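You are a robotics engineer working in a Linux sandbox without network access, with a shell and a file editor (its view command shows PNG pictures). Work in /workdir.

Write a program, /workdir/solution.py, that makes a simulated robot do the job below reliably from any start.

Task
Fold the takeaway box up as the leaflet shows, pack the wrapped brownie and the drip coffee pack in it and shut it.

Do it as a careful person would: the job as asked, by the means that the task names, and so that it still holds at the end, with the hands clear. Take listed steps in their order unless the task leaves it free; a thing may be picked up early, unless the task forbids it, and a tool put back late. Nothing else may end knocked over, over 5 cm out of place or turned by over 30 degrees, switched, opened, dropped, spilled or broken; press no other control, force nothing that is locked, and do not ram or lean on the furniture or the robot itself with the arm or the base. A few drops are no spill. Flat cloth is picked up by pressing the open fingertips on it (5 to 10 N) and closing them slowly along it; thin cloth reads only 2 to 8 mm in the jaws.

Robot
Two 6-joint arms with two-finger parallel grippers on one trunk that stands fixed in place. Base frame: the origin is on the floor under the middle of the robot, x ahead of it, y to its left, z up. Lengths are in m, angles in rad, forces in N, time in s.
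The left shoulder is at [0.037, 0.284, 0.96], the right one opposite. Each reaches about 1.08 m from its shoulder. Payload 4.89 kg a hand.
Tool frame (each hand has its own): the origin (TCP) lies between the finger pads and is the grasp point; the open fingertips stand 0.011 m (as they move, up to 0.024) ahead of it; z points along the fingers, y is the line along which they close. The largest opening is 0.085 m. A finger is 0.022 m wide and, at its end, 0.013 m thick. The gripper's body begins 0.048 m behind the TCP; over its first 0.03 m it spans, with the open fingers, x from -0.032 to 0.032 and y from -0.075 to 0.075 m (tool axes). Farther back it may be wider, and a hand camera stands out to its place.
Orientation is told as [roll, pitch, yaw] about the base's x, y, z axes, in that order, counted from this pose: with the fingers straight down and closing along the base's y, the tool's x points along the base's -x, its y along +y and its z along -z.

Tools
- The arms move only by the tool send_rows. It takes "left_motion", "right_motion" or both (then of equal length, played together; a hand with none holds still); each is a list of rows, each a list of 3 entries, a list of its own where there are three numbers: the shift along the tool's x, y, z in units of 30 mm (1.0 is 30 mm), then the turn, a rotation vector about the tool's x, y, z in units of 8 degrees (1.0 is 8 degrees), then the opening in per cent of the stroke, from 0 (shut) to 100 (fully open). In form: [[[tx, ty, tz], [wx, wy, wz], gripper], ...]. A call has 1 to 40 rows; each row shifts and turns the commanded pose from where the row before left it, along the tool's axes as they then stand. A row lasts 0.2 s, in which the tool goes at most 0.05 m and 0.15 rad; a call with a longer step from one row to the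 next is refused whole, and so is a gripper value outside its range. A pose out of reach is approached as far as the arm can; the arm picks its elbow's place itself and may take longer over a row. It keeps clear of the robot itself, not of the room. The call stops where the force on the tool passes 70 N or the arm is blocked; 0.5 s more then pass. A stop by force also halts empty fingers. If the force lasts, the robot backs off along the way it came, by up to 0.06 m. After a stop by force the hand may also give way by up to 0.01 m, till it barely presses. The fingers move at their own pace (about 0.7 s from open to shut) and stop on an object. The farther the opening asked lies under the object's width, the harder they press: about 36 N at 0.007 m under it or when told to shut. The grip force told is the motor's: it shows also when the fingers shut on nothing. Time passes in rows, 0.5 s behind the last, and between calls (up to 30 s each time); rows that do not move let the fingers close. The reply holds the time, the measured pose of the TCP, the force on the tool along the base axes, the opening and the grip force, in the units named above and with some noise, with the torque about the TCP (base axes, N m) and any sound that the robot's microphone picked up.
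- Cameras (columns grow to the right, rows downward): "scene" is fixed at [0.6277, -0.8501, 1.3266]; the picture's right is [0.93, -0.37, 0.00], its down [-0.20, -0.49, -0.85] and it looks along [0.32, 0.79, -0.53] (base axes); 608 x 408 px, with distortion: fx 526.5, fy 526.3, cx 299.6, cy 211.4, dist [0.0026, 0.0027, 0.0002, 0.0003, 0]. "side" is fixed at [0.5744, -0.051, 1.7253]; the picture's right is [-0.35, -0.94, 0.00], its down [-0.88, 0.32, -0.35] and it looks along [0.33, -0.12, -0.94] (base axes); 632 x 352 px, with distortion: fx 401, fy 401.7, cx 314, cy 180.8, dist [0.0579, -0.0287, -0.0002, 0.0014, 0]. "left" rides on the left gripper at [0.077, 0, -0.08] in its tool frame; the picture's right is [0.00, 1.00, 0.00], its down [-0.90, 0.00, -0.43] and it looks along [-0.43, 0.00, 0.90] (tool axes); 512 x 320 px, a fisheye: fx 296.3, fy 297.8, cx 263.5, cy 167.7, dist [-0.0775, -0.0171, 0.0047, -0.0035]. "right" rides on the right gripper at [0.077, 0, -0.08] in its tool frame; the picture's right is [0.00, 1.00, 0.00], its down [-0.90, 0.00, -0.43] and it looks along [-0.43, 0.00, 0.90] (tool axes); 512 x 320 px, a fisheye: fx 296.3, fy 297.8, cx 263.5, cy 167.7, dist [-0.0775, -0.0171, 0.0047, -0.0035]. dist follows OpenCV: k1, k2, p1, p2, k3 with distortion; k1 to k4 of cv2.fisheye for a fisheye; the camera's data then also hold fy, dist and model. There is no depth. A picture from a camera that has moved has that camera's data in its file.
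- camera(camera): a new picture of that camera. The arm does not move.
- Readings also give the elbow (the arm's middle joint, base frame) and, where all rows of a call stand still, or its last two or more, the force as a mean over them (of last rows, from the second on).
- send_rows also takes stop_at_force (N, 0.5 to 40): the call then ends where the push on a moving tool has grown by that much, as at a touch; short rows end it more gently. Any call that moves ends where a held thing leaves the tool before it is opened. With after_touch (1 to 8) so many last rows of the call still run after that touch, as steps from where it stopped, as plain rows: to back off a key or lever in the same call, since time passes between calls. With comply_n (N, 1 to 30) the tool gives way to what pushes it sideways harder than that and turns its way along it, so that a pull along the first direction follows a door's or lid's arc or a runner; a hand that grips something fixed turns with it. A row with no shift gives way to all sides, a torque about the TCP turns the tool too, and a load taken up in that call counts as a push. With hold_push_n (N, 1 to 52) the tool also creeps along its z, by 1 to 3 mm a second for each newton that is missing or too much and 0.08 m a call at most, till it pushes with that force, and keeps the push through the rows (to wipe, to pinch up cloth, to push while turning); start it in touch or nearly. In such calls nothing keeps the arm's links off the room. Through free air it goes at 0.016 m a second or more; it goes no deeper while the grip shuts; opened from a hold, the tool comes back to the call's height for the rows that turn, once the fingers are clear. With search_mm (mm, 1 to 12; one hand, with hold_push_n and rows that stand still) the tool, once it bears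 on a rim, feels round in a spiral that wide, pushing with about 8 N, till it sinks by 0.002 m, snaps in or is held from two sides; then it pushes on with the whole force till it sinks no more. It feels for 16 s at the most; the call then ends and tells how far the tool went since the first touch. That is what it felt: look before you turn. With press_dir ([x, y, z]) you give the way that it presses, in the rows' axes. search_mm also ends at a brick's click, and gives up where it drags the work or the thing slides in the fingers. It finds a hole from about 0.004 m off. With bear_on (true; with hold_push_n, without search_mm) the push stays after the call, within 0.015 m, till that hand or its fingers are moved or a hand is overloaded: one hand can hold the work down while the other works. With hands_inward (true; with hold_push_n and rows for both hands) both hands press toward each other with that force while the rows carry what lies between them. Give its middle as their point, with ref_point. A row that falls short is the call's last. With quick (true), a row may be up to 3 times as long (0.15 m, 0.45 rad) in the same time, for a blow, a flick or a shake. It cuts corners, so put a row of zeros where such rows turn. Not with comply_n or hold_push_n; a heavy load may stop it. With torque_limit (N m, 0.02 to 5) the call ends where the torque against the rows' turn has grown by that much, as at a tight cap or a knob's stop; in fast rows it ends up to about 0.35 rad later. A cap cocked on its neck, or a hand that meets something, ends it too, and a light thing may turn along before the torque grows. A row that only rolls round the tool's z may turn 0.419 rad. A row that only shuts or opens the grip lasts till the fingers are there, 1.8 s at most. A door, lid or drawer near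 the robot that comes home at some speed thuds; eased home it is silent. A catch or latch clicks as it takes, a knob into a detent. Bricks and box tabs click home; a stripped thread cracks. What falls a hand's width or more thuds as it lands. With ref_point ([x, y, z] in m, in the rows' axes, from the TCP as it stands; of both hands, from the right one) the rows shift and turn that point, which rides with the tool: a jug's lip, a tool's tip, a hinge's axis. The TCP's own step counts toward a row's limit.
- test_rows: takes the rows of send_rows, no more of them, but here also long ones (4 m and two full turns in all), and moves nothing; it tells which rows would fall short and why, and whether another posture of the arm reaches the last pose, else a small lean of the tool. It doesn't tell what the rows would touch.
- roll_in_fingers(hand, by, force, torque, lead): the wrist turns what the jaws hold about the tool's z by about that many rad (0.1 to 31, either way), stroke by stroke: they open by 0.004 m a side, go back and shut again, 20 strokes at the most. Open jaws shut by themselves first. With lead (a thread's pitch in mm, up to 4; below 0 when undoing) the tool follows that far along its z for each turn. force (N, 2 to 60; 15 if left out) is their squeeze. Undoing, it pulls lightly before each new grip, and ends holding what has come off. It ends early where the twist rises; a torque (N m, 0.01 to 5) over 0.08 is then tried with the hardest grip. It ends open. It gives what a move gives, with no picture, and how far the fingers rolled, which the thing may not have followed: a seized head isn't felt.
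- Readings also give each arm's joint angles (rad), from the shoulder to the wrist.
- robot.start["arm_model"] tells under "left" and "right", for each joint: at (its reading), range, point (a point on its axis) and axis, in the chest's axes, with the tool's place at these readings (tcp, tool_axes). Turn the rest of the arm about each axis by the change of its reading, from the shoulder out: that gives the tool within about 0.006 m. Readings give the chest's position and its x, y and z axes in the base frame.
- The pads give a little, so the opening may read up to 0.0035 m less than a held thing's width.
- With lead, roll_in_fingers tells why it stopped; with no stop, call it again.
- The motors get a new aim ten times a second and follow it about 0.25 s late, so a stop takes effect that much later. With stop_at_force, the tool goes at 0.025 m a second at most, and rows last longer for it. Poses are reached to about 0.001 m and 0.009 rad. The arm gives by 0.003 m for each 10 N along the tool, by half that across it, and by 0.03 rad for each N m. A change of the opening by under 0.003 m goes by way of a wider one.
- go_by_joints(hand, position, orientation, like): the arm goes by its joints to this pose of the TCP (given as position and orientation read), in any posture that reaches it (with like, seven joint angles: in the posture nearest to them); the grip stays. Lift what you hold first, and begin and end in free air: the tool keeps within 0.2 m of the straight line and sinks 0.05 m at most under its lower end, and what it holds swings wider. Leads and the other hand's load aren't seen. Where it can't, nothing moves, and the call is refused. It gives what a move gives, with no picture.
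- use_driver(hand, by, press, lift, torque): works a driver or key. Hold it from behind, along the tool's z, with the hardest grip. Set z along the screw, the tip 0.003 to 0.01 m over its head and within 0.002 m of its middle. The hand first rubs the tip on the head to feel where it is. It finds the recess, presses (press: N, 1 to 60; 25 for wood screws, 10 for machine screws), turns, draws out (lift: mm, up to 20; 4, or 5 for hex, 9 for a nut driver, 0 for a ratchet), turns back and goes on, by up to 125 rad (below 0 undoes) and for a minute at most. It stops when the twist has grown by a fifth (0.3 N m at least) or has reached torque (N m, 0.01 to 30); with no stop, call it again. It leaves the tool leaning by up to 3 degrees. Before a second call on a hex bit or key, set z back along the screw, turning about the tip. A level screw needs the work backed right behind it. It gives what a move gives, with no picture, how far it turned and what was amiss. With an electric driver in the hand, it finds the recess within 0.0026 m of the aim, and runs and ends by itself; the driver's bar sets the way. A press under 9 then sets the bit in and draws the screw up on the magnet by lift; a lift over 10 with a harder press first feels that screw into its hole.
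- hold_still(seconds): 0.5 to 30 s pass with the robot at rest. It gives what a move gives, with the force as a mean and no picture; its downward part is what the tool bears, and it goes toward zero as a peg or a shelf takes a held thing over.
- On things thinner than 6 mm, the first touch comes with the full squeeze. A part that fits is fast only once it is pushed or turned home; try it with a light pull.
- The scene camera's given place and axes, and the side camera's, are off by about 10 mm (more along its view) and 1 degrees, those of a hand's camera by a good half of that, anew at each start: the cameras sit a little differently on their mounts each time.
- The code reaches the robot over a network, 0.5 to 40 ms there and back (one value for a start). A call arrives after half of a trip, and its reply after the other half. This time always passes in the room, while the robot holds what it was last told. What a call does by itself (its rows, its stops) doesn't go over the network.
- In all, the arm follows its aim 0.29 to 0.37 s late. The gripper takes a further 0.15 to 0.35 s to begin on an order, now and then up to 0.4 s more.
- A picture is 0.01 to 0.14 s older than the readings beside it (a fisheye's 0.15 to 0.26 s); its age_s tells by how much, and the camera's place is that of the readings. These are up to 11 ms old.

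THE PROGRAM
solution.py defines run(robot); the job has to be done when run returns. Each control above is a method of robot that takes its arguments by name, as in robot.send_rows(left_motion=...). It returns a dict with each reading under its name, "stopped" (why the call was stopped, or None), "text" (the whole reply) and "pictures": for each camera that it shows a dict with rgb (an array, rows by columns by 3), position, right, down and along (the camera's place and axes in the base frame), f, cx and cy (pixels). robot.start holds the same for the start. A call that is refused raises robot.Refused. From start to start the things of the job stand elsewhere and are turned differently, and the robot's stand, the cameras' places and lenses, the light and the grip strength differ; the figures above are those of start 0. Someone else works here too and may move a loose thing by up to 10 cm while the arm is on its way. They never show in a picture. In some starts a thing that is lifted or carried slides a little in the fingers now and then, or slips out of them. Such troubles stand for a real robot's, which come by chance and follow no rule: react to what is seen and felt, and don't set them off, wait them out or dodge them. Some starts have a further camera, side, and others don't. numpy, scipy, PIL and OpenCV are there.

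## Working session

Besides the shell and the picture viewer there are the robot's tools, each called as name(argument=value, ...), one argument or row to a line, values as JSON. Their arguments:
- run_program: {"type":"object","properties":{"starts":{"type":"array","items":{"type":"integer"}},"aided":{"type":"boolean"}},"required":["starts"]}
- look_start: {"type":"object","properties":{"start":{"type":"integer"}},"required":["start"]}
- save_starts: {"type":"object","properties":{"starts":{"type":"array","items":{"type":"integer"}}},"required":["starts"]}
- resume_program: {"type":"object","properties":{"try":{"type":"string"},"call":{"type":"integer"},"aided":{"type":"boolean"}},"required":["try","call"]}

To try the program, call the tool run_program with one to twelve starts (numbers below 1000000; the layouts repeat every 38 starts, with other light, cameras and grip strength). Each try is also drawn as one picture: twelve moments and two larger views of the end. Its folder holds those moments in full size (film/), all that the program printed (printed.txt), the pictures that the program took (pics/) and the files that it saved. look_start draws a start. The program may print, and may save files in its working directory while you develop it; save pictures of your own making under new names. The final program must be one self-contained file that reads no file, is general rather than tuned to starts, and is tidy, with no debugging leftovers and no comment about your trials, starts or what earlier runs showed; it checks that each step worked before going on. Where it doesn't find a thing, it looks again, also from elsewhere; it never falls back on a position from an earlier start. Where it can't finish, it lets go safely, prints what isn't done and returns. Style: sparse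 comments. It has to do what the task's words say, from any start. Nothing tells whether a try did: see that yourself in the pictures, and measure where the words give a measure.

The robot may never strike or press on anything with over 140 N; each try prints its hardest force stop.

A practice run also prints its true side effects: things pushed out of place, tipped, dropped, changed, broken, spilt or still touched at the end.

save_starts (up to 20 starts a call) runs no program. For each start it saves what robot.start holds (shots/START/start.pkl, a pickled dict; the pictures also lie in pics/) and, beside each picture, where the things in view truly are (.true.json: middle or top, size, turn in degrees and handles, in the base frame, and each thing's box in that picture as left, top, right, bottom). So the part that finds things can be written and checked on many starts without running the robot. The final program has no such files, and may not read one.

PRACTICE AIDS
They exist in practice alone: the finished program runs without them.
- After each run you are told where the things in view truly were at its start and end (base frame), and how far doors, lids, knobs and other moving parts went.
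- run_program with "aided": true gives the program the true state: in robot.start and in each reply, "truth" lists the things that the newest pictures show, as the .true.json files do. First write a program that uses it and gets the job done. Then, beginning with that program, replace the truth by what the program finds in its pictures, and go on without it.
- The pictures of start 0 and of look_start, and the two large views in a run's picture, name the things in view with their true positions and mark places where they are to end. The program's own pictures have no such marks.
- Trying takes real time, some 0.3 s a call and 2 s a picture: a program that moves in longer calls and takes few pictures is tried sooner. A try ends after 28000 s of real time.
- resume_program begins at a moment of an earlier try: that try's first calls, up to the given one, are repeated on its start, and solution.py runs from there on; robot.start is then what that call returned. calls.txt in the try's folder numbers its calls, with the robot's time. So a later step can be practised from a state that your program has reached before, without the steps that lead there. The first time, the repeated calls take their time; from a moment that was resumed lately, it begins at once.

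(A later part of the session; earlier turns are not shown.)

```bash
cd /workdir && cat src/b_vision.py src/g_packs.py src/h_station.py
```

```text
HALF = 1.5
SIZES = {'coffee': (95, 48, 16), 'brownie': (75, 46, 17)}
GRIP_TILTS = {'coffee': 28, 'brownie': 18}
GRIP_GAP = 43
CARRY_HEIGHTS = {'coffee': 108, 'brownie': 95}
HAND_BODY = (((-60, 45), (-46, 46), (-200, -45)), ((-55, 55), (-55, 55), (-290, -190)), ((30, 100), (-26, 26), (-130, -72)))


def mirrored(*half):
    return [*half, *[(u, -v) for u, v in reversed(half)]]


def slab(outline, height):
    return vec(*[(*point, z) for z in (0, height) for point in outline])


def make_panels():
    """Each panel's parent, crease direction and corners in the flat blank; the first lies on its crease."""
    panels = {'floor': (None, U, mirrored((-44, 88), (44, 88))),
              'front': ('floor', V, mirrored((-44, 86.5), (-102.3, 86.5))),
              'back': ('floor', -V, mirrored((44, 86.5), (102, 86.5))),
              'lid': ('back', -V, mirrored((102, 78), (186.5, 78))),
              'flap': ('lid', -V, mirrored((186.5, 73), (222, 73), (233, 66), (238, 53)))}
    ear = vec((46.5, 85), (100.5, 85), (100, 101), (84, 125.5), (46.5, 125.5))
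    for s in HAND:
        for key, parent, outline in (
                (('ear', -1, s), 'front', ear * (-1, 1)), (('ear', 1, s), 'back', ear),
                (('outer', s), 'floor', vec((-45.5, 88), (45.5, 88), (45.5, 146.3), (-45.5, 146.3))),
                (('top', s), ('outer', s), vec((-42, 146.3), (42, 146.3), (42, 153), (-42, 153))),
                (('inner', s), ('top', s), vec((-41.5, 153), (41.5, 153), (38.5, 209.5), (-38.5, 209.5))),
                (('wing', s), 'lid', vec((104, 77), (179, 77), (163, 127), (150, 125), (128, 113), (111, 95)))):
            panels[key] = (parent, s * U, outline * (1, s))
    return {key: (parent, axis, slab(outline, 2 * HALF)) for key, (parent, axis, outline) in panels.items()}


PANELS = make_panels()


def placing(state):
    return turn(Z, state['yaw']), vec(state['x'], state['y'], state['z'])


def box_shape(state):
    frames, solids = {None: placing(state)}, []
    for key, (parent, axis, corners) in PANELS.items():
        R, origin = frames[parent]
        if state.get(key):
            pivot, fold = corners[0] + HALF * Z, turn(axis, state[key])
            R, origin = R @ fold, origin + R @ (pivot - fold @ pivot)
        frames[key] = R, origin
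        solids.append(corners @ R.T + origin)
    return solids


def item_shape(state):
    (length, width, height), (R, origin) = state['size'], placing(state)
    return [slab(mirrored((-length / 2, width / 2), (length / 2, width / 2)), height) @ R.T + origin]


def sample(image, points):
    points = points.astype(np.float32)
    return cv2.remap(image, points[..., 0], points[..., 1], cv2.INTER_LINEAR)


def fill(image, points, value=1):
    cv2.fillConvexPoly(image, cv2.convexHull(np.int32(np.clip(points, -2000, 2000) * 16)), value, shift=4)


class Picture:
    """An undistorted picture. Its layer `pale` is +1 on card, -1 on wood and 0 where it cannot tell."""

    def __init__(self, camera, data, mounts, hands, table=None):
        self.camera, self.f = camera, data['f']
        self.place = 1000 * vec(*data['position']), vec(data['right'], data['down'], data['along'])
        self.mount(mounts)
        fisheye = data.get('model') == 'fisheye'
        size = np.int32(vec(*data['rgb'].shape[1::-1]) * (1.55 if fisheye else 1))
        self.centre = size / 2
        lens = vec((self.f, 0, data['cx']), (0, data.get('fy', self.f), data['cy']), (0, 0, 1))
        ideal = vec((self.f, 0, self.centre[0]), (0, self.f, self.centre[1]), (0, 0, 1))
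        maps = (cv2.fisheye if fisheye else cv2).initUndistortRectifyMap(
            lens, vec(*data.get('dist', [0] * 4)), np.eye(3), ideal, tuple(size.tolist()), cv2.CV_32FC1)
        rgb = cv2.remap(cv2.GaussianBlur(np.float32(data['rgb']), (0, 0), 0.6), *maps, cv2.INTER_LINEAR)
        self.red, self.green, blue = cv2.split(rgb + 3)
        self.ratio = np.minimum(blue / self.red, 1)
        self.known = cv2.erode(np.float32(rgb.sum(2) > 25), np.ones((3, 3)))
        for s, hand in hands.items():
            self.hide(hand, HAND[s] == camera)
        self.warmth = (self.red - blue) / np.float32(np.median(np.append((self.red - blue)[self.ratio < 0.35], 100)))
        self.on_table = self.table_mask(table) if table else 1
        self.pale = self.known * np.clip(np.minimum((self.ratio - 0.45) / 0.08, (0.75 - self.warmth) / 0.1), -1, self.on_table)

    def for_packs(self):
        """A copy whose layers also tell a pack's dark sides from wood."""
        twin = copy(self)
        twin.ratio = 0.8 * (1 - np.clip(self.warmth, 0.3, 1))
        twin.pale = self.known * np.clip((0.58 - self.warmth) / 0.1, -1, self.on_table)
        return twin

    def near_green(self):
        """+1 in and around green areas, so that lettering and glare on them count too, and -1 elsewhere."""
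        return np.clip(10 * cv2.blur(np.float32(self.green > 1.1 * self.red), (25, 25)) - 1.5, -1, 1)

    def table_mask(self, table):
        (axes, origin), (rows, columns) = placing(table), np.indices(self.known.shape)
        rays = np.dstack([columns - self.centre[0], rows - self.centre[1], 0 * rows + self.f]) @ (self.axes @ axes)
        eye = (self.eye - origin) @ axes
        depth, across = [eye[i] - eye[2] * rays[..., i] / np.minimum(rays[..., 2], -1) for i in (0, 1)]
        return np.float32((depth > 0) & (depth < LEAFLET_DEPTH) & (np.abs(across) < TABLE_WIDTH / 2))

    def mount(self, values):
        """Corrects the camera's place, axes and blur by the values known for it."""
        if (self.camera, 0) in values or not hasattr(self, 'eye'):
            error, (eye, axes) = vec(*[values.get((self.camera, i), 0) for i in range(7)]), self.place
            self.eye, self.axes, self.blur = eye + error[:3] @ axes, turn(error[3:6], 1) @ axes, error[6]

    def hide(self, hand, own):
        half, tip = hand.gap / 2, tip_length(hand.gap)
        blocks = [((-x, x), side * vec(*y), z) for side in HAND for x, y, z in (
            (15, (half - 4, half + 17), (tip - 45, tip + 4)), (17, (half, half + 37), (-45, tip - 27)), (22, (0, 78), (-80, -38)))]
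        for block in blocks + ([] if own else list(HAND_BODY)):
            corners = hand.p + vec(*product(*block)) @ hand.R.T
            if ((corners - self.eye) @ self.axes[2]).max() > 20:
                fill(self.known, self.project(corners), 0)

    def project(self, points):
        local = (points - self.eye) @ self.axes.T
        return self.centre + self.f * local[..., :2] / np.maximum(local[..., 2:], 5)

    def outline(self, solids):
        mask = np.zeros_like(self.pale)
        for solid in solids:
            fill(mask, self.project(solid))
        return mask

    def edges(self, solids, reach):
        """Pairs points of the silhouette with the nearest steps from wood to something paler."""
        corners, rows, first = self.project(np.vstack(solids)), [], 0
        for solid in solids:
            hull = first + cv2.convexHull(np.float32(corners[first:first + len(solid)]), returnPoints=False)[:, 0]
            for i, j in zip(hull, np.roll(hull, -1)):
                count = min(int(np.linalg.norm(corners[j] - corners[i]) / 5), 100)
                rows += [(i, j, (n + 0.5) / count) for n in range(count)]
            first += len(solid)
        i, j, t = vec(*rows or [(0, 1, 0)]).T
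        blend = np.eye(first)[np.int32(i)] * (1 - t[:, None]) + np.eye(first)[np.int32(j)] * t[:, None]
        points, normals = self.project(blend @ np.vstack(solids)), unit(corners[np.int32(j)] - corners[np.int32(i)])[:, ::-1] * (1, -1)
        offsets = np.arange(-reach - 3, reach + 3.1, 0.5)
        lines = points[:, None] + offsets[:, None] * normals[:, None]
        ratio, pale = sample(self.ratio, lines), sample(self.pale, lines)
        step = (ratio[:, 4:-8] - ratio[:, 8:-4]) * (pale[:, :-12] > 0) * (pale[:, 12:] < 0)
        best = np.argmax(step * np.exp(-(offsets[6:-6] / reach) ** 2), axis=1)
        near = step * (np.abs(np.arange(step.shape[1]) - best[:, None]) < 4)
        weights = np.maximum(near - near.max(1, keepdims=True) / 2, 1e-9)
        found = points + normals * (weights @ offsets[6:-6] / weights.sum(1))[:, None]
        outside = points[:, None] + vec((2,), (4,)) * normals[:, None]
        visible = (sample(self.outline(solids), outside).max(1) < 0.5) & (np.abs(pale[:, [2 * reach, -2 * reach - 1]]).min(1) > 0.2)
        keep = visible & (near.max(1) > 0.07)
        return blend[keep], normals[keep], found[keep], visible.sum()


def refine(pictures, shape, state, spreads, reaches=(12, 8, 5, 3)):
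    """Fits the values named in spreads. Returns the new state and each picture's share of silhouette that fits."""
    keys, scales = list(spreads), vec(*spreads.values())
    start, x = vec(*[state.get(key, 0) for key in keys]), np.zeros(len(keys))

    def trial(x):
        values = state | dict(zip(keys, start + x * scales))
        for picture in pictures:
            picture.mount(values)
        return values

    def misfits(x):
        corners = np.vstack(shape(trial(x)))
        return [((picture.project(blend @ corners) - found) * normals).sum(1) + picture.blur
                for picture, (blend, normals, found, _) in zip(pictures, pairs)]

    for reach in reaches:
        solids = shape(trial(x))
        pairs = [picture.edges(solids, reach) for picture in pictures]
        misfit = np.concatenate(misfits(x))
        slopes = np.column_stack([np.concatenate(misfits(x + 0.01 * e)) - misfit for e in np.eye(len(x))]) / 0.01
        change = np.zeros(len(x))
        for width in reach * vec(1, 0.6, 0.4, 0.3, 0.3):
            weighted = slopes.T / (1 + ((misfit + slopes @ change) / width) ** 2) ** 2 / 2
            change = -np.linalg.solve(weighted @ slopes + np.eye(len(x)), weighted @ misfit + x)
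        x = x + change
    return trial(x), [(np.abs(misfit) < 1.5).sum() / (pair[3] + 10) for misfit, pair in zip(misfits(x), pairs)]


def scan(pictures, shape, state, ranges, cost=0):
    """Tries a grid of values for the one whose silhouette covers most card and least wood."""
    def merit(values):
        solids = shape(state | values)
        return (sum(np.vdot(picture.outline(solids), picture.pale) for picture in pictures)
                - cost * sum(abs(value - state[key]) for key, value in values.items()))
    return state | max((dict(zip(ranges, values)) for values in product(*ranges.values())), key=merit)


def ground(centre, radius, z, cell):
    steps = np.arange(-radius, radius + 1, cell)
    return np.stack(np.broadcast_arrays(centre[0] + steps, centre[1] + steps[:, None], z), axis=-1)


def search(layers, shape, state, grids, yaws):
    """Finds where the shape, seen from above, lies on the layers with a rim of wood around it."""
    cell, best = grids[0][0, 1, 0] - grids[0][0, 0, 0], (-np.inf, None)
    plans = [sum(sample(layer, picture.project(grid)) for picture, layer in layers) for grid in grids]
    for yaw in yaws:
        solids = shape(state | {'x': 0, 'y': 0, 'z': 0, 'yaw': yaw})
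        radius = int(np.abs(np.vstack(solids)).max() / cell) + 6
        inside = np.zeros((2 * radius + 1,) * 2, np.float32)
        for solid in solids:
            fill(inside, solid[:, :2] / cell + radius)
        rim = cv2.dilate(inside, np.ones((9, 9))) - cv2.dilate(inside, np.ones((3, 3)))
        for grid, plan in zip(grids, plans):
            match = np.minimum(*[cv2.filter2D(plan, -1, kernel, borderType=cv2.BORDER_CONSTANT)
                                 for kernel in (inside / inside.sum(), -rim / rim.sum())])
            if match.max() > best[0]:
                best = match.max(), state | dict(zip('xyz', grid.reshape(-1, 3)[match.argmax()]), yaw=yaw)
    return best


def on_board(job, name):
    """A pack's middle and the direction of its length, in the box's frame."""
    item, arms = job.items[name], job.arms
    return arms.axes.T @ (placing(item)[1] - arms.origin), item['yaw'] - job.box['yaw']


def pack_corners(name, middle, yaw):
    return middle + item_shape({'x': 0, 'y': 0, 'z': 0, 'yaw': yaw, 'size': SIZES[name]})[0][:4]


def nearer_hand(job, name):
    return LEFT if (placing(job.items[name])[1] - job.arms.origin) @ heading(job.table['yaw'] + 90) > 0 else RIGHT


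def item_grip(name, middle, along):
    """The hand leans back along the pack, so that the pack's far end hangs low under an upright hand."""
    tilt = GRIP_TILTS[name]
    R = frame(along * sin(tilt) - Z * cos(tilt), np.cross(Z, along))
    return tip_at(middle + 3 * along, R, 47).at_height(2).opened(75)


def item_place(s, z, gap):
    return tip_at((0, 0, z), lean(spin=-90 * s), 47).opened(gap)


def best_grip(job, s, name, middle, yaw):
    shoulder = job.arms.axes.T @ (SHOULDER * (1, s, 1) - job.arms.origin)
    grips = [item_grip(name, middle, along) for along in (heading(yaw), -heading(yaw)) if along @ unit(middle - shoulder) > -0.3]
    return min(grips, key=lambda grip: job.strain(s, grip.shift(z=45)) + np.linalg.norm(grip.p - shoulder) / 500)


def best_shove(job, s, name, fault):
    """The start and end of a push along the board after which fault(middle, yaw) is least."""
    (middle, yaw), (axes, origin), options = on_board(job, name), placing(job.table), []
    yaw_of_table = job.table['yaw'] - job.box['yaw']
    for bearing, distance in product(range(0, 360, 20), (30, 55, 80, 110)):
        push = heading(bearing + yaw_of_table)
        goal = middle + distance * push
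        depth, across, _ = ((job.arms.origin + pack_corners(name, goal, yaw) @ job.arms.axes.T - origin) @ axes).T
        cost = fault(goal, yaw) + distance / 100 + max(30 - depth.min(), depth.max() - 415, np.abs(across).max() - 365, 0) / 5
        rear = ((pack_corners(name, middle, yaw) - middle) @ push).min()
        for tilt in (0, 20, 40):
            R = turn(Z, wrap(bearing, 180) + yaw_of_table) @ lean(-tilt)
            start = tip_at(middle + (rear - 21 - tilt / 4) * push, R, 30).at_height(5)
            end = start.shift(*(distance + 10) * push)
            nearness = max(190 - abs(start.p[1]), 0) / 10 * (start.p[0] < 200)
            options.append((cost + nearness + tilt / 100 + job.strain(s, start.shift(z=45)) + job.strain(s, end), start, end))
    return min(options, key=lambda option: option[0])[1:]


def shove(job, s, name, fault):
    arms = job.arms
    job.clear_hands()
    job.seek(s, name)
    start, end = best_shove(job, s, name, fault)
    job.park(-s, start, end)
    arms.arrive(s, start.shift(z=100), start.shift(z=24))
    if not arms.touch(s, 5):
        arms.go(s, end, step=5, stop_at_force=6)
    arms.go(s, arms.aim(s).shift(*6 * unit(start.p - end.p)), arms.aim(s).shift(z=100))
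    job.seek(s, name)


def take(job, s, name):
    """Closes the fingers no farther than it takes to hold the pack, for the brownie dents."""
    arms, grip = job.arms, best_grip(job, s, name, *on_board(job, name))
    arms.go(s, grip.shift(z=25))
    if arms.go(s, grip, step=5, stop_at_force=4) or arms.pose(s).height() < 6:
        for gap in job.gaps[name] - np.arange(3):
            arms.grip(s, gap, 7)
            if arms.loaded(s):
                job.gaps[name] = gap - 1
                del job.items[name]
                return s
    raise Failed(f'the {name} was missed')


def pick(job, name):
    """Returns the hand that has the pack."""
    def stayed():
        return np.linalg.norm(placing(job.items[name])[1] - before) < 12

    arms, confirmed = job.arms, False
    for _ in range(6):
        s = nearer_hand(job, name)
        before, grip = placing(job.items[name])[1], best_grip(job, s, name, *on_board(job, name))
        if job.strain(s, grip.shift(z=25)) > 1:
            shove(job, s, name, lambda middle, yaw: 3 * job.strain(s, best_grip(job, s, name, middle, yaw).shift(z=45)))
            continue
        job.park(-s, grip, item_place(s, 130, 0))
        arms.arrive(s, *[grip.shift(z=100)] * int(np.linalg.norm(arms.aim(s).p - grip.p) > 90), grip.shift(z=40), wait=1)
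        if not (job.spot(name, [job.picture(HAND[s])], before, 160) or confirmed):
            arms.go(s, grip.shift(z=100))
            confirmed = job.seek(s, name) and stayed()
        elif stayed():
            return take(job, s, name)
    raise Failed(f'the {name} could not be picked up')


def packed(job, s, name):
    """Whether the pack's colour shows on the box's floor."""
    arms = job.arms
    arms.go(s, item_place(s, 143, 30), wait=2)
    picture = job.picture(HAND[s])
    job.look(s)
    job.park(s)
    floor = arms.origin + vec(*product(range(-36, 37, 2), range(-70, 71, 2), [25])) @ arms.axes.T
    hue = sample(picture.green / picture.red, picture.project(floor)[None])
    return np.mean(hue > 1.15 if name == 'coffee' else hue < 0.88 * min(np.median(hue), 1)) > 0.05


def pack(job, name):
    arms = job.arms
    if name not in job.items and packed(job, RIGHT, name):
        return
    first = nearer_hand(job, name) if name in job.items else LEFT
    if not (job.seek(first, name) or job.seek(-first, name)):
        raise Failed(f'the {name} was not found')
    s = pick(job, name)
    held, arms.carrying = arms.aim(s), s
    beside, over = item_place(s, 60, held.gap).shift(-28, 185 * s), item_place(s, CARRY_HEIGHTS[name], held.gap)
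    half_way = Pose((held.p + beside.p) / 2, lean(), held.gap).at_height(55)
    path = [held.shift(z=35), half_way, beside, over.shift(-28, 155 * s), over.shift(u=-28), over]
    arms.arrive(s, *path, step=25)
    if not arms.go(s, item_place(s, 38, held.gap), step=4, stop_at_force=2.5) and arms.pose(s).height() > 70:
        arms.go(s, *reversed(path), step=25)
        raise Failed(f'the {name} did not go into the box')
    arms.carrying = None
    arms.grip(s, SIZES[name][1] + 4, 5)
    arms.go(s, arms.aim(s).shift(z=6), step=6)
    arms.grip(s, 30)
    if not packed(job, s, name):
        raise Failed(f'the {name} is not in the box')


def place_of(box):
    return vec(box['x'], box['y'], box['yaw'])


def frames_at(job, places):
    """The box's axes and origin at each place (x, y, yaw)."""
    return Rotation.from_rotvec(np.outer(places[:, 2], Z), degrees=True).as_matrix(), places * (1, 1, 0) + job.arms.origin * Z


def arm_at(job, places, s, pose):
    turns, centres = frames_at(job, places)
    return s, centres + turns @ pose.p, turns @ pose.R[:, 2]


def hardship(job, step, places):
    hold, works = arm_at(job, places, -step.s, step.hold.pose), [arm_at(job, places, step.s, pose) for pose in step.poses]
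    return np.max([strain(*work, job.table) + crowding(work, hold) for work in works], axis=0) + strain(*hold, job.table)


def intrusion(job, places, name, middle, yaw, working=True):
    """How deep a pack lies in the room that the box, or the work on it, needs with the box at each place."""
    zones = [((-80, -125), (110, 125))] + [((0, -135), (242, 135))] * int(job.box['back'] + max(job.box['lid'], 0) < 45)
    for s in HAND:
        if job.box['top', s] < 45:
            zones += [((-115, 0), (115, 240 * s)), ((-20, 0), (20, 305 * s))] if working else [((-62, 0), (62, 242 * s))]
    corners, (turns, centres) = job.arms.origin + pack_corners(name, middle, yaw) @ job.arms.axes.T, frames_at(job, places)
    rim = ((np.vstack(np.linspace(corners, np.roll(corners, 1, axis=0), 5)) - centres[:, None]) @ turns)[..., :2]
    return np.max([np.minimum(rim - np.min(zone, 0), np.max(zone, 0) - rim).min(2).max(1) for zone in zones], axis=0)


def best_place(job, steps):
    """Where the box should go for the first of the steps and as many more as can be, or None if it may stay."""
    (axes, origin), now = placing(job.table), place_of(job.box)

    def unfitness(places, room):
        yaws = wrap(places[:, 2] - job.table['yaw'])
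        margins = (places[:, :2] - origin[:2]) @ axes[:2, 0] - 44 * cos(yaws) - 88 * np.abs(sin(yaws))
        return (np.maximum(EDGE_MARGIN - margins, 0) / 10 + np.maximum(np.abs(yaws) - 55, 0) + hardship(job, steps[0], places)
                + sum(intrusion(job, places, name, *on_board(job, name)) > -room for name in job.items))

    if job.box['back'] + job.box['lid'] > 100 or (present := unfitness(now[None], 0)[0]) < 1:
        return None
    places = vec(*[(*(origin + axes @ (depth, across, 0))[:2], now[2] + wrap(job.table['yaw'] + yaw - now[2]))
                   for depth, across, yaw in product(range(70, 155, 12), range(-160, 201, 20), range(-50, 41, 6))])
    cost = unfitness(places, 8)
    if present < cost.min() + 0.7:
        return None
    places, cost = places[cost < cost.min() + 0.4], cost[cost < cost.min() + 0.4]
    ease = np.clip(1.3 - vec(*[hardship(job, step, places) for step in steps[:9]]), 0, 1)
    cost += np.linalg.norm((places - now) / (200, 150, 60), axis=1) - 0.6 * np.minimum.accumulate(ease).sum(0)
    return places[cost.argmin()]


def clear_way(job, route):
    """Pushes the packs off the route along which the box slides, and out of the room for the work at its end."""
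    for name in list(job.items):
        def depth(middle, yaw):
            return max(intrusion(job, route, name, middle, yaw, False).max(), *intrusion(job, route[-1:], name, middle, yaw))

        for _ in range(3):
            if depth(*on_board(job, name)) > 0:
                shove(job, nearer_hand(job, name), name, lambda middle, yaw: max(depth(middle, yaw) + 18, 0) / 4)


def take_tab(job, s):
    """Pinches the end of a flat side by its two cut edges."""
    arms, beyond = job.arms, tab_grip(s).shift(v=28 * s)
    arms.arrive(s, beyond.shift(z=90), beyond.shift(z=15))
    job.look(-s)
    arms.arrive(s, beyond)
    level = arms.pose(s).height() if arms.touch(s, -5) else 0
    arms.go(s, beyond.at_height(level + 1.2), tab_grip(s).at_height(level + 1.2), step=6)
    arms.go(s, tab_grip(s).at_height(level))
    job.pinch(s, 76, 82, 'the end of the side', 72)


def carry(job, route):
    """Slides the box through the places, by a locked side wall or by the end of a flat side."""
    arms, box, handles = job.arms, job.box, []
    for s in HAND:
        walled = box['top', s] > 45
        if walled or box['outer', s] + box['inner', s] < 25:
            pose = hold_wall(s).pose if walled else tab_grip(s)
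            twist = abs(wrap(box['yaw'] - job.table['yaw']) - 90 * s) / 60
            cost = strain(*arm_at(job, route, s, pose), job.table).max() + (twist + 2 * (not walled)) - arms.gripping(s)
            handles.append((cost, s, walled, pose))
    if not handles:
        raise Failed('the box offers no grip')
    _, s, walled, pose = min(handles)
    if walled:
        job.hold(s, hold_wall(s))
    else:
        job.clear_hands()
        job.park(-s, pose)
        take_tab(job, s)
    job.park(-s, *[arms.local(Pose(centre + axes @ pose.p, axes @ pose.R)) for axes, centre in zip(*frames_at(job, route))])
    arms.lift(s, 1.5 if walled else 3)
    grip, arms.carrying = arms.aim(s), s
    legs = 1 + int(np.abs((route[-1] - route[0]) / (40, 40, 12)).max())
    for place in np.linspace(place_of(job.box), route[-1], legs + 1)[1:]:
        job.settle(job.box | dict(zip(('x', 'y', 'yaw'), place)))
        arms.go(s, grip, step=8)
    arms.carrying = None
    if walled:
        arms.bear(s, hold_wall(s).force, 3)
    else:
        arms.let_go(s)
    job.look(-s)


def station(job, steps):
    """Brings the box within reach for the steps, with the packs out of the way."""
    for _ in range(4):
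        goal = best_place(job, steps)
        if goal is None:
            return clear_way(job, place_of(job.box)[None])
        route = np.linspace(place_of(job.box), goal, 12)
        clear_way(job, route)
        carry(job, route)
    raise Failed('the box could not be brought within reach')


def prepare(job, steps):
    s, hold = -steps[0].s, steps[0].hold
    for _ in range(4):
        station(job, steps)
        if job.holds(s, hold):
            return
        job.hold(s, hold)
    raise Failed('the box could not be held within reach')
```

run_program(
  starts=[47,56,58,60,50,51,77,80,38,40,64,66],
  aided=true,
)

```text
start 47: the program ran to its end; ended at 914 s after 466 calls; force stops 0; side effects: none; picture: runs/083_start47/film.png
truly, at the start (base frame, m): takeaway box middle [0.743, 0.062, 0.749], turned -89.0 degrees; wrapped brownie middle [0.857, 0.238, 0.756], turned -18.0 degrees; takeaway box inside top [0.747, 0.062, 0.751], turned -89.0 degrees; drip coffee pack middle [0.94, -0.194, 0.756], turned -95.0 degrees; takeaway box left front ear middle [0.67, 0.165, 0.749], turned to -0.0 degrees (shut 90.0, open 0.0); takeaway box left inner wall middle [0.741, 0.243, 0.749], turned to -0.0 degrees (shut 90.0, open 0.0); takeaway box left wall top middle [0.741, 0.212, 0.749], turned to -0.0 degrees (shut 90.0, open 0.0); takeaway box left outer wall middle [0.741, 0.179, 0.749], turned to 0.0 degrees (shut 90.0, open 0.0); takeaway box front wall middle [0.67, 0.061, 0.749], turned to 0.0 degrees (shut 90.0, open 0.0); takeaway box left back ear middle [0.813, 0.166, 0.749], turned to 0.0 degrees (shut 90.0, open 0.0); takeaway box back wall middle [0.816, 0.063, 0.749], turned to -0.0 degrees (shut 90.0, open 0.0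); takeaway box right front ear middle [0.673, -0.043, 0.749], turned to -0.0 degrees (shut 90.0, open 0.0); box board middle [0.828, 0.063, 0.744], turned -89.0 degrees; takeaway box left lid wing middle [0.885, 0.161, 0.749], turned to 0.0 degrees (shut 90.0, open 0.0); takeaway box right outer wall middle [0.744, -0.056, 0.749], turned to 0.0 degrees (shut 90.0, open 0.0); takeaway box lid middle [0.887, 0.063, 0.749], turned to -0.0 degrees (shut 90.0, open 0.0)
truly, at the end (base frame, m): takeaway box middle [0.699, -0.023, 0.749], turned -86.0 degrees; wrapped brownie middle [0.699, -0.019, 0.775], turned -87.0 degrees; takeaway box inside top [0.703, -0.022, 0.751], turned -86.0 degrees; drip coffee pack middle [0.699, -0.032, 0.759], turned -86.0 degrees; takeaway box right wall top middle [0.704, -0.108, 0.808], turned to 85.0 degrees (shut 90.0, open 0.0); takeaway box right lid wing middle [0.705, -0.099, 0.785], turned to 92.0 degrees (shut 90.0, open 0.0); takeaway box right outer wall middle [0.705, -0.111, 0.779], turned to 89.5 degrees (shut 90.0, open 0.0); takeaway box right front ear middle [0.679, -0.109, 0.777], turned to 89.3 degrees (shut 90.0, open 0.0); takeaway box right inner wall middle [0.704, -0.104, 0.78], turned to 94.3 degrees (shut 90.0, open 0.0); takeaway box right back ear middle [0.729, -0.106, 0.776], turned to 89.3 degrees (shut 90.0, open 0.0); takeaway box lid middle [0.699, -0.023, 0.806], turned to 90.5 degrees (shut 90.0, open 0.0); takeaway box tuck flap middle [0.658, -0.025, 0.779], turned to 89.1 degrees (shut 90.0, open 0.0); takeaway box front wall middle [0.655, -0.025, 0.778], turned to 89.0 degrees (shut 90.0, open 0.0); takeaway box back wall middle [0.742, -0.02, 0.779], turned to 91.3 degrees (shut 90.0, open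 0.0); takeaway box left wall top middle [0.694, 0.062, 0.808], turned to 83.8 degrees (shut 90.0, open 0.0); takeaway box left front ear middle [0.668, 0.061, 0.777], turned to 89.4 degrees (shut 90.0, open 0.0)
truly, parts that move: takeaway box left front ear turns from 90 (shut) to 0 (open) degrees: -0 at the start, -72.6 to 152.7 on the way, 89.4 at the end; takeaway box left inner wall turns from 90 (shut) to 0 (open) degrees: -0 at the start, -0.4 to 103.5 on the way, 95.4 at the end; takeaway box left wall top turns from 90 (shut) to 0 (open) degrees: -0 at the start, -0.2 to 98 on the way, 83.8 at the end; takeaway box left outer wall turns from 90 (shut) to 0 (open) degrees: 0 at the start, -0.1 to 90.5 on the way, 89.5 at the end; takeaway box front wall turns from 90 (shut) to 0 (open) degrees: 0 at the start, 0 to 159.2 on the way, 89 at the end; takeaway box left back ear turns from 90 (shut) to 0 (open) degrees: 0 at the start, -74.5 to 154.4 on the way, 89.3 at the end; takeaway box back wall turns from 90 (shut) to 0 (open) degrees: -0 at the start, -0 to 159.8 on the way, 91.3 at the end; takeaway box right front ear turns from 90 (shut) to 0 (open) degrees: -0 at the start, -68 to 154 on the way, 89.3 at the end
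real 2062 sim 914.1

start 56: the program ran to its end; ended at 897 s after 441 calls; force stops 0; side effects: none; picture: runs/083_start56/film.png
truly, at the start (base frame, m): takeaway box middle [0.744, 0.049, 0.749], turned -90.0 degrees; wrapped brownie middle [0.884, 0.277, 0.756], turned 175.0 degrees; takeaway box inside top [0.748, 0.049, 0.751], turned -90.0 degrees; drip coffee pack middle [0.928, -0.188, 0.756], turned 155.0 degrees; takeaway box right front ear middle [0.672, -0.054, 0.749], turned to -0.0 degrees (shut 90.0, open 0.0); takeaway box right inner wall middle [0.744, -0.132, 0.749], turned to -0.0 degrees (shut 90.0, open 0.0); takeaway box right wall top middle [0.744, -0.1, 0.749], turned to -0.0 degrees (shut 90.0, open 0.0); takeaway box right outer wall middle [0.744, -0.068, 0.749], turned to 0.0 degrees (shut 90.0, open 0.0); takeaway box front wall middle [0.671, 0.049, 0.749], turned to 0.0 degrees (shut 90.0, open 0.0); takeaway box left front ear middle [0.672, 0.153, 0.749], turned to -0.0 degrees (shut 90.0, open 0.0); takeaway box right back ear middle [0.815, -0.054, 0.749], turned to 0.0 degrees (shut 90.0, open 0.0); takeaway box left inner wall middle [0.744, 0.231, 0.749], turned to -0.0 degrees (shut 90.0, open 0.0); takeaway box left wall top middle [0.744, 0.199, 0.749], turned to -0.0 degrees (shut 90.0, open 0.0); takeaway box left outer wall middle [0.744, 0.167, 0.749], turned to 0.0 degrees (shut 90.0, open 0.0); takeaway box back wall middle [0.817, 0.049, 0.749], turned to -0.0 degrees (shut 90.0, open 0.0); box board middle [0.829, 0.049, 0.744], turned -90.0 degrees
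truly, at the end (base frame, m): takeaway box middle [0.684, 0.03, 0.749], turned -92.0 degrees; wrapped brownie middle [0.684, 0.032, 0.775], turned 86.0 degrees; takeaway box inside top [0.688, 0.03, 0.751], turned -92.0 degrees; drip coffee pack middle [0.682, 0.018, 0.759], turned -92.0 degrees; takeaway box right wall top middle [0.68, -0.055, 0.808], turned to 84.1 degrees (shut 90.0, open 0.0); takeaway box right lid wing middle [0.682, -0.046, 0.786], turned to 92.7 degrees (shut 90.0, open 0.0); takeaway box right outer wall middle [0.68, -0.059, 0.779], turned to 89.5 degrees (shut 90.0, open 0.0); takeaway box right front ear middle [0.655, -0.054, 0.777], turned to 89.3 degrees (shut 90.0, open 0.0); takeaway box right inner wall middle [0.681, -0.052, 0.78], turned to 95.2 degrees (shut 90.0, open 0.0); takeaway box right back ear middle [0.705, -0.056, 0.777], turned to 89.3 degrees (shut 90.0, open 0.0); takeaway box lid middle [0.685, 0.03, 0.807], turned to 89.6 degrees (shut 90.0, open 0.0); takeaway box tuck flap middle [0.643, 0.032, 0.781], turned to 90.0 degrees (shut 90.0, open 0.0); takeaway box front wall middle [0.64, 0.032, 0.778], turned to 89.4 degrees (shut 90.0, open 0.0); takeaway box back wall middle [0.727, 0.028, 0.779], turned to 91.0 degrees (shut 90.0, open 0.0); takeaway box left wall top middle [0.688, 0.115, 0.808], turned to 83.8 degrees (shut 90.0, open 0.0); takeaway box left front ear middle [0.662, 0.116, 0.777], turned to 89.4 degrees (shut 90.0, open 0.0)
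truly, parts that move: takeaway box right front ear turns from 90 (shut) to 0 (open) degrees: -0 at the start, -67.5 to 152.6 on the way, 89.3 at the end; takeaway box right inner wall turns from 90 (shut) to 0 (open) degrees: -0 at the start, -0 to 108.7 on the way, 95.2 at the end; takeaway box right wall top turns from 90 (shut) to 0 (open) degrees: -0 at the start, -0 to 98.9 on the way, 84.1 at the end; takeaway box right outer wall turns from 90 (shut) to 0 (open) degrees: 0 at the start, -0.1 to 90.5 on the way, 89.5 at the end; takeaway box front wall turns from 90 (shut) to 0 (open) degrees: 0 at the start, -0.1 to 158.9 on the way, 89.4 at the end; takeaway box left front ear turns from 90 (shut) to 0 (open) degrees: -0 at the start, -71.4 to 154.5 on the way, 89.4 at the end; takeaway box right back ear turns from 90 (shut) to 0 (open) degrees: 0 at the start, -75.8 to 152.6 on the way, 89.3 at the end; takeaway box left inner wall turns from 90 (shut) to 0 (open) degrees: -0 at the start, -0.4 to 107.1 on the way, 95.5 at the end
real 2051 sim 897.0

start 58: the program ran to its end; ended at 854 s after 430 calls; force stops 0; side effects: none; picture: runs/083_start58/film.png
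truly, at the start (base frame, m): takeaway box middle [0.75, 0.06, 0.749], turned -90.0 degrees; wrapped brownie middle [0.957, 0.269, 0.756], turned -82.0 degrees; takeaway box inside top [0.754, 0.06, 0.751], turned -90.0 degrees; drip coffee pack middle [0.864, -0.208, 0.756], turned 149.0 degrees; takeaway box left inner wall middle [0.75, 0.241, 0.749], turned to -0.0 degrees (shut 90.0, open 0.0); takeaway box left wall top middle [0.75, 0.21, 0.749], turned to -0.0 degrees (shut 90.0, open 0.0); takeaway box left front ear middle [0.679, 0.164, 0.749], turned to -0.0 degrees (shut 90.0, open 0.0); takeaway box left outer wall middle [0.75, 0.178, 0.749], turned to 0.0 degrees (shut 90.0, open 0.0); takeaway box left back ear middle [0.821, 0.164, 0.749], turned to 0.0 degrees (shut 90.0, open 0.0); takeaway box left lid wing middle [0.894, 0.158, 0.749], turned to 0.0 degrees (shut 90.0, open 0.0); takeaway box front wall middle [0.677, 0.06, 0.749], turned to 0.0 degrees (shut 90.0, open 0.0); takeaway box back wall middle [0.823, 0.06, 0.749], turned to -0.0 degrees (shut 90.0, open 0.0)
truly, at the end (base frame, m): takeaway box middle [0.709, 0.038, 0.749], turned -87.0 degrees; wrapped brownie middle [0.708, 0.039, 0.775], turned -87.0 degrees; takeaway box inside top [0.713, 0.038, 0.751], turned -87.0 degrees; drip coffee pack middle [0.708, 0.031, 0.759], turned -86.0 degrees; takeaway box right wall top middle [0.714, -0.047, 0.808], turned to 83.4 degrees (shut 90.0, open 0.0); takeaway box right lid wing middle [0.716, -0.038, 0.785], turned to 91.9 degrees (shut 90.0, open 0.0); takeaway box right outer wall middle [0.714, -0.05, 0.779], turned to 89.5 degrees (shut 90.0, open 0.0); takeaway box right front ear middle [0.689, -0.048, 0.777], turned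 to 89.3 degrees (shut 90.0, open 0.0); takeaway box right inner wall middle [0.714, -0.043, 0.78], turned to 95.8 degrees (shut 90.0, open 0.0); takeaway box right back ear middle [0.739, -0.046, 0.777], turned to 89.3 degrees (shut 90.0, open 0.0); takeaway box lid middle [0.71, 0.038, 0.805], turned to 92.3 degrees (shut 90.0, open 0.0); takeaway box front wall middle [0.665, 0.035, 0.778], turned to 89.7 degrees (shut 90.0, open 0.0); takeaway box tuck flap middle [0.668, 0.036, 0.777], turned to 87.2 degrees (shut 90.0, open 0.0); takeaway box back wall middle [0.752, 0.041, 0.779], turned to 90.8 degrees (shut 90.0, open 0.0); takeaway box left wall top middle [0.704, 0.123, 0.808], turned to 84.4 degrees (shut 90.0, open 0.0); takeaway box left front ear middle [0.679, 0.121, 0.777], turned to 89.3 degrees (shut 90.0, open 0.0)
truly, parts that move: takeaway box left inner wall turns from 90 (shut) to 0 (open) degrees: -0 at the start, -0 to 107.3 on the way, 94.9 at the end; takeaway box left wall top turns from 90 (shut) to 0 (open) degrees: -0 at the start, -0 to 98.3 on the way, 84.4 at the end; takeaway box left front ear turns from 90 (shut) to 0 (open) degrees: -0 at the start, -70.8 to 151.2 on the way, 89.3 at the end; takeaway box left outer wall turns from 90 (shut) to 0 (open) degrees: 0 at the start, -0.1 to 90.5 on the way, 89.5 at the end; takeaway box left back ear turns from 90 (shut) to 0 (open) degrees: 0 at the start, -78 to 151.6 on the way, 89.3 at the end; takeaway box left lid wing turns from 90 (shut) to 0 (open) degrees: 0 at the start, 0 to 156.3 on the way, 92.6 at the end; takeaway box front wall turns from 90 (shut) to 0 (open) degrees: 0 at the start, 0 to 158.7 on the way, 89.7 at the end; takeaway box back wall turns from 90 (shut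) to 0 (open) degrees: -0 at the start, -0.1 to 160.9 on the way, 90.8 at the end
real 1981 sim 853.9

start 60: the program ran to its end; ended at 881 s after 445 calls; force stops 0; side effects: none; picture: runs/083_start60/film.png
truly, at the start (base frame, m): takeaway box middle [0.75, -0.04, 0.749], turned -90.0 degrees; wrapped brownie middle [0.934, 0.233, 0.756], turned 59.0 degrees; takeaway box inside top [0.754, -0.04, 0.751], turned -90.0 degrees; drip coffee pack middle [0.897, -0.31, 0.756], turned -106.0 degrees; takeaway box left inner wall middle [0.75, 0.141, 0.749], turned to -0.0 degrees (shut 90.0, open 0.0); takeaway box right inner wall middle [0.75, -0.221, 0.749], turned to -0.0 degrees (shut 90.0, open 0.0); takeaway box left wall top middle [0.75, 0.11, 0.749], turned to -0.0 degrees (shut 90.0, open 0.0); takeaway box right wall top middle [0.75, -0.19, 0.749], turned to -0.0 degrees (shut 90.0, open 0.0); takeaway box right front ear middle [0.679, -0.144, 0.749], turned to -0.0 degrees (shut 90.0, open 0.0); takeaway box left outer wall middle [0.75, 0.078, 0.749], turned to 0.0 degrees (shut 90.0, open 0.0); takeaway box right outer wall middle [0.75, -0.158, 0.749], turned to 0.0 degrees (shut 90.0, open 0.0); takeaway box left front ear middle [0.679, 0.064, 0.749], turned to -0.0 degrees (shut 90.0, open 0.0); takeaway box left back ear middle [0.821, 0.064, 0.749], turned to 0.0 degrees (shut 90.0, open 0.0); takeaway box right back ear middle [0.821, -0.144, 0.749], turned to 0.0 degrees (shut 90.0, open 0.0); takeaway box left lid wing middle [0.894, 0.058, 0.749], turned to 0.0 degrees (shut 90.0, open 0.0); takeaway box front wall middle [0.677, -0.04, 0.749], turned to 0.0 degrees (shut 90.0, open 0.0)
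truly, at the end (base frame, m): takeaway box middle [0.709, -0.045, 0.749], turned -87.0 degrees; wrapped brownie middle [0.708, -0.037, 0.775], turned -87.0 degrees; takeaway box inside top [0.713, -0.045, 0.751], turned -87.0 degrees; drip coffee pack middle [0.71, -0.056, 0.759], turned -87.0 degrees; takeaway box right wall top middle [0.713, -0.13, 0.808], turned to 84.4 degrees (shut 90.0, open 0.0); takeaway box right lid wing middle [0.716, -0.12, 0.786], turned to 93.4 degrees (shut 90.0, open 0.0); takeaway box right outer wall middle [0.714, -0.133, 0.779], turned to 89.5 degrees (shut 90.0, open 0.0); takeaway box right inner wall middle [0.713, -0.126, 0.78], turned to 94.9 degrees (shut 90.0, open 0.0); takeaway box right front ear middle [0.689, -0.131, 0.777], turned to 89.3 degrees (shut 90.0, open 0.0); takeaway box right back ear middle [0.739, -0.128, 0.777], turned to 89.3 degrees (shut 90.0, open 0.0); takeaway box lid middle [0.711, -0.045, 0.806], turned to 92.0 degrees (shut 90.0, open 0.0); takeaway box tuck flap middle [0.668, -0.047, 0.779], turned to 87.6 degrees (shut 90.0, open 0.0); takeaway box front wall middle [0.665, -0.047, 0.778], turned to 90.6 degrees (shut 90.0, open 0.0); takeaway box back wall middle [0.753, -0.042, 0.779], turned to 89.8 degrees (shut 90.0, open 0.0); takeaway box left wall top middle [0.704, 0.04, 0.808], turned to 83.9 degrees (shut 90.0, open 0.0); takeaway box left front ear middle [0.679, 0.039, 0.777], turned to 89.3 degrees (shut 90.0, open 0.0)
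truly, parts that move: takeaway box left inner wall turns from 90 (shut) to 0 (open) degrees: -0 at the start, -0 to 106.5 on the way, 95.4 at the end; takeaway box right inner wall turns from 90 (shut) to 0 (open) degrees: -0 at the start, -0.4 to 107.3 on the way, 94.9 at the end; takeaway box left wall top turns from 90 (shut) to 0 (open) degrees: -0 at the start, -0 to 98.2 on the way, 83.9 at the end; takeaway box right wall top turns from 90 (shut) to 0 (open) degrees: -0 at the start, -0.1 to 98.1 on the way, 84.4 at the end; takeaway box right front ear turns from 90 (shut) to 0 (open) degrees: -0 at the start, -68.8 to 154 on the way, 89.3 at the end; takeaway box left outer wall turns from 90 (shut) to 0 (open) degrees: 0 at the start, -0.1 to 90.5 on the way, 89.5 at the end; takeaway box right outer wall turns from 90 (shut) to 0 (open) degrees: 0 at the start, 0 to 90.5 on the way, 89.5 at the end; takeaway box left front ear turns from 90 (shut) to 0 (open) degrees: -0 at the start, -70 to 152.1 on the way, 89.3 at the end
real 2049 sim 880.5

start 50: the program ran to its end; ended at 387 s after 195 calls; force stops 0; side effects: none; picture: runs/083_start50/film.png
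truly, at the start (base frame, m): takeaway box middle [0.742, -0.038, 0.749], turned -89.0 degrees; wrapped brownie middle [0.787, 0.227, 0.756], turned 133.0 degrees; takeaway box inside top [0.746, -0.038, 0.751], turned -89.0 degrees; drip coffee pack middle [0.957, -0.276, 0.756], turned -115.0 degrees; takeaway box left front ear middle [0.669, 0.064, 0.749], turned to -0.0 degrees (shut 90.0, open 0.0); takeaway box right front ear middle [0.672, -0.143, 0.749], turned to -0.0 degrees (shut 90.0, open 0.0); takeaway box right inner wall middle [0.744, -0.22, 0.749], turned to -0.0 degrees (shut 90.0, open 0.0); takeaway box right wall top middle [0.744, -0.188, 0.749], turned to -0.0 degrees (shut 90.0, open 0.0); takeaway box left inner wall middle [0.74, 0.143, 0.749], turned to -0.0 degrees (shut 90.0, open 0.0); takeaway box left wall top middle [0.74, 0.111, 0.749], turned to -0.0 degrees (shut 90.0, open 0.0); takeaway box right outer wall middle [0.743, -0.156, 0.749], turned to 0.0 degrees (shut 90.0, open 0.0); takeaway box left outer wall middle [0.741, 0.079, 0.749], turned to 0.0 degrees (shut 90.0, open 0.0); takeaway box front wall middle [0.669, -0.039, 0.749], turned to 0.0 degrees (shut 90.0, open 0.0); takeaway box right back ear middle [0.814, -0.141, 0.749], turned to 0.0 degrees (shut 90.0, open 0.0); takeaway box left back ear middle [0.812, 0.066, 0.749], turned to 0.0 degrees (shut 90.0, open 0.0); takeaway box back wall middle [0.815, -0.038, 0.749], turned to -0.0 degrees (shut 90.0, open 0.0)
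truly, at the end (base frame, m): takeaway box middle [0.689, -0.077, 0.749], turned -92.0 degrees; wrapped brownie middle [0.826, 0.215, 0.756], turned 127.0 degrees; takeaway box inside top [0.693, -0.077, 0.751], turned -92.0 degrees; drip coffee pack middle [0.957, -0.276, 0.756], turned -115.0 degrees; takeaway box right inner wall middle [0.684, -0.258, 0.75], turned to -0.0 degrees (shut 90.0, open 0.0); takeaway box left inner wall middle [0.695, 0.105, 0.75], turned to 0.0 degrees (shut 90.0, open 0.0); takeaway box right wall top middle [0.685, -0.226, 0.75], turned to -0.0 degrees (shut 90.0, open 0.0); takeaway box left wall top middle [0.694, 0.073, 0.75], turned to 0.6 degrees (shut 90.0, open 0.0); takeaway box left front ear middle [0.621, 0.029, 0.75], turned to 0.0 degrees (shut 90.0, open 0.0); takeaway box right front ear middle [0.615, -0.178, 0.75], turned to 0.1 degrees (shut 90.0, open 0.0); takeaway box right outer wall middle [0.686, -0.194, 0.75], turned to 0.0 degrees (shut 90.0, open 0.0); takeaway box left outer wall middle [0.693, 0.041, 0.749], turned to -0.0 degrees (shut 90.0, open 0.0); takeaway box right lid wing middle [0.773, -0.177, 0.832], turned to 0.1 degrees (shut 90.0, open 0.0); takeaway box left lid wing middle [0.779, 0.018, 0.832], turned to -0.0 degrees (shut 90.0, open 0.0); takeaway box right back ear middle [0.748, -0.177, 0.774], turned to -43.9 degrees (shut 90.0, open 0.0); takeaway box left back ear middle [0.754, 0.02, 0.774], turned to -44.2 degrees (shut 90.0, open 0.0)
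truly, parts that move: takeaway box left front ear turns from 90 (shut) to 0 (open) degrees: -0 at the start, -0 to 0.1 on the way, 0 at the end; takeaway box right front ear turns from 90 (shut) to 0 (open) degrees: -0 at the start, -0 to 0.1 on the way, 0.1 at the end; takeaway box right inner wall turns from 90 (shut) to 0 (open) degrees: -0 at the start, -0 to -0 on the way, -0 at the end; takeaway box right wall top turns from 90 (shut) to 0 (open) degrees: -0 at the start, -0 to -0 on the way, -0 at the end; takeaway box left inner wall turns from 90 (shut) to 0 (open) degrees: -0 at the start, -0 to 0.1 on the way, 0 at the end; takeaway box left wall top turns from 90 (shut) to 0 (open) degrees: -0 at the start, -0.1 to 0.6 on the way, 0.6 at the end; takeaway box right outer wall turns from 90 (shut) to 0 (open) degrees: 0 at the start, 0 to 0.3 on the way, 0 at the end; takeaway box left outer wall turns from 90 (shut) to 0 (open) degrees: 0 at the start, 0 to 0.1 on the way, -0 at the end
While trying to raise the front wall: a fold does not stand as it should
   withdraw at call 115 ['confirm:823']
While trying to raise the front wall: a fold does not stand as it should
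   withdraw at call 140 ['confirm:823']
While trying to raise the front wall: a fold does not stand as it should
   withdraw at call 164 ['confirm:823']
While trying to raise the front wall: a fold does not stand as it should
   withdraw at call 188 ['confirm:823']
FAILED at call 194 Failed('gave up') []
real 870 sim 387.4

start 51: the program ran to its end; ended at 1051 s after 542 calls; force stops 0; side effects: none; picture: runs/083_start51/film.png
truly, at the start (base frame, m): takeaway box middle [0.793, -0.139, 0.749], turned -91.0 degrees; wrapped brownie middle [0.886, 0.155, 0.756], turned -86.0 degrees; takeaway box inside top [0.797, -0.139, 0.751], turned -91.0 degrees; drip coffee pack middle [0.993, -0.352, 0.756], turned -73.0 degrees; takeaway box right front ear middle [0.72, -0.242, 0.749], turned to -0.0 degrees (shut 90.0, open 0.0); takeaway box left inner wall middle [0.796, 0.042, 0.749], turned to -0.0 degrees (shut 90.0, open 0.0); takeaway box left front ear middle [0.724, -0.034, 0.749], turned to -0.0 degrees (shut 90.0, open 0.0); takeaway box left wall top middle [0.796, 0.011, 0.749], turned to -0.0 degrees (shut 90.0, open 0.0); takeaway box right inner wall middle [0.79, -0.32, 0.749], turned to -0.0 degrees (shut 90.0, open 0.0); takeaway box right wall top middle [0.79, -0.289, 0.749], turned to -0.0 degrees (shut 90.0, open 0.0); takeaway box left outer wall middle [0.795, -0.022, 0.749], turned to 0.0 degrees (shut 90.0, open 0.0); takeaway box right outer wall middle [0.791, -0.257, 0.749], turned to 0.0 degrees (shut 90.0, open 0.0); takeaway box front wall middle [0.72, -0.138, 0.749], turned to 0.0 degrees (shut 90.0, open 0.0)
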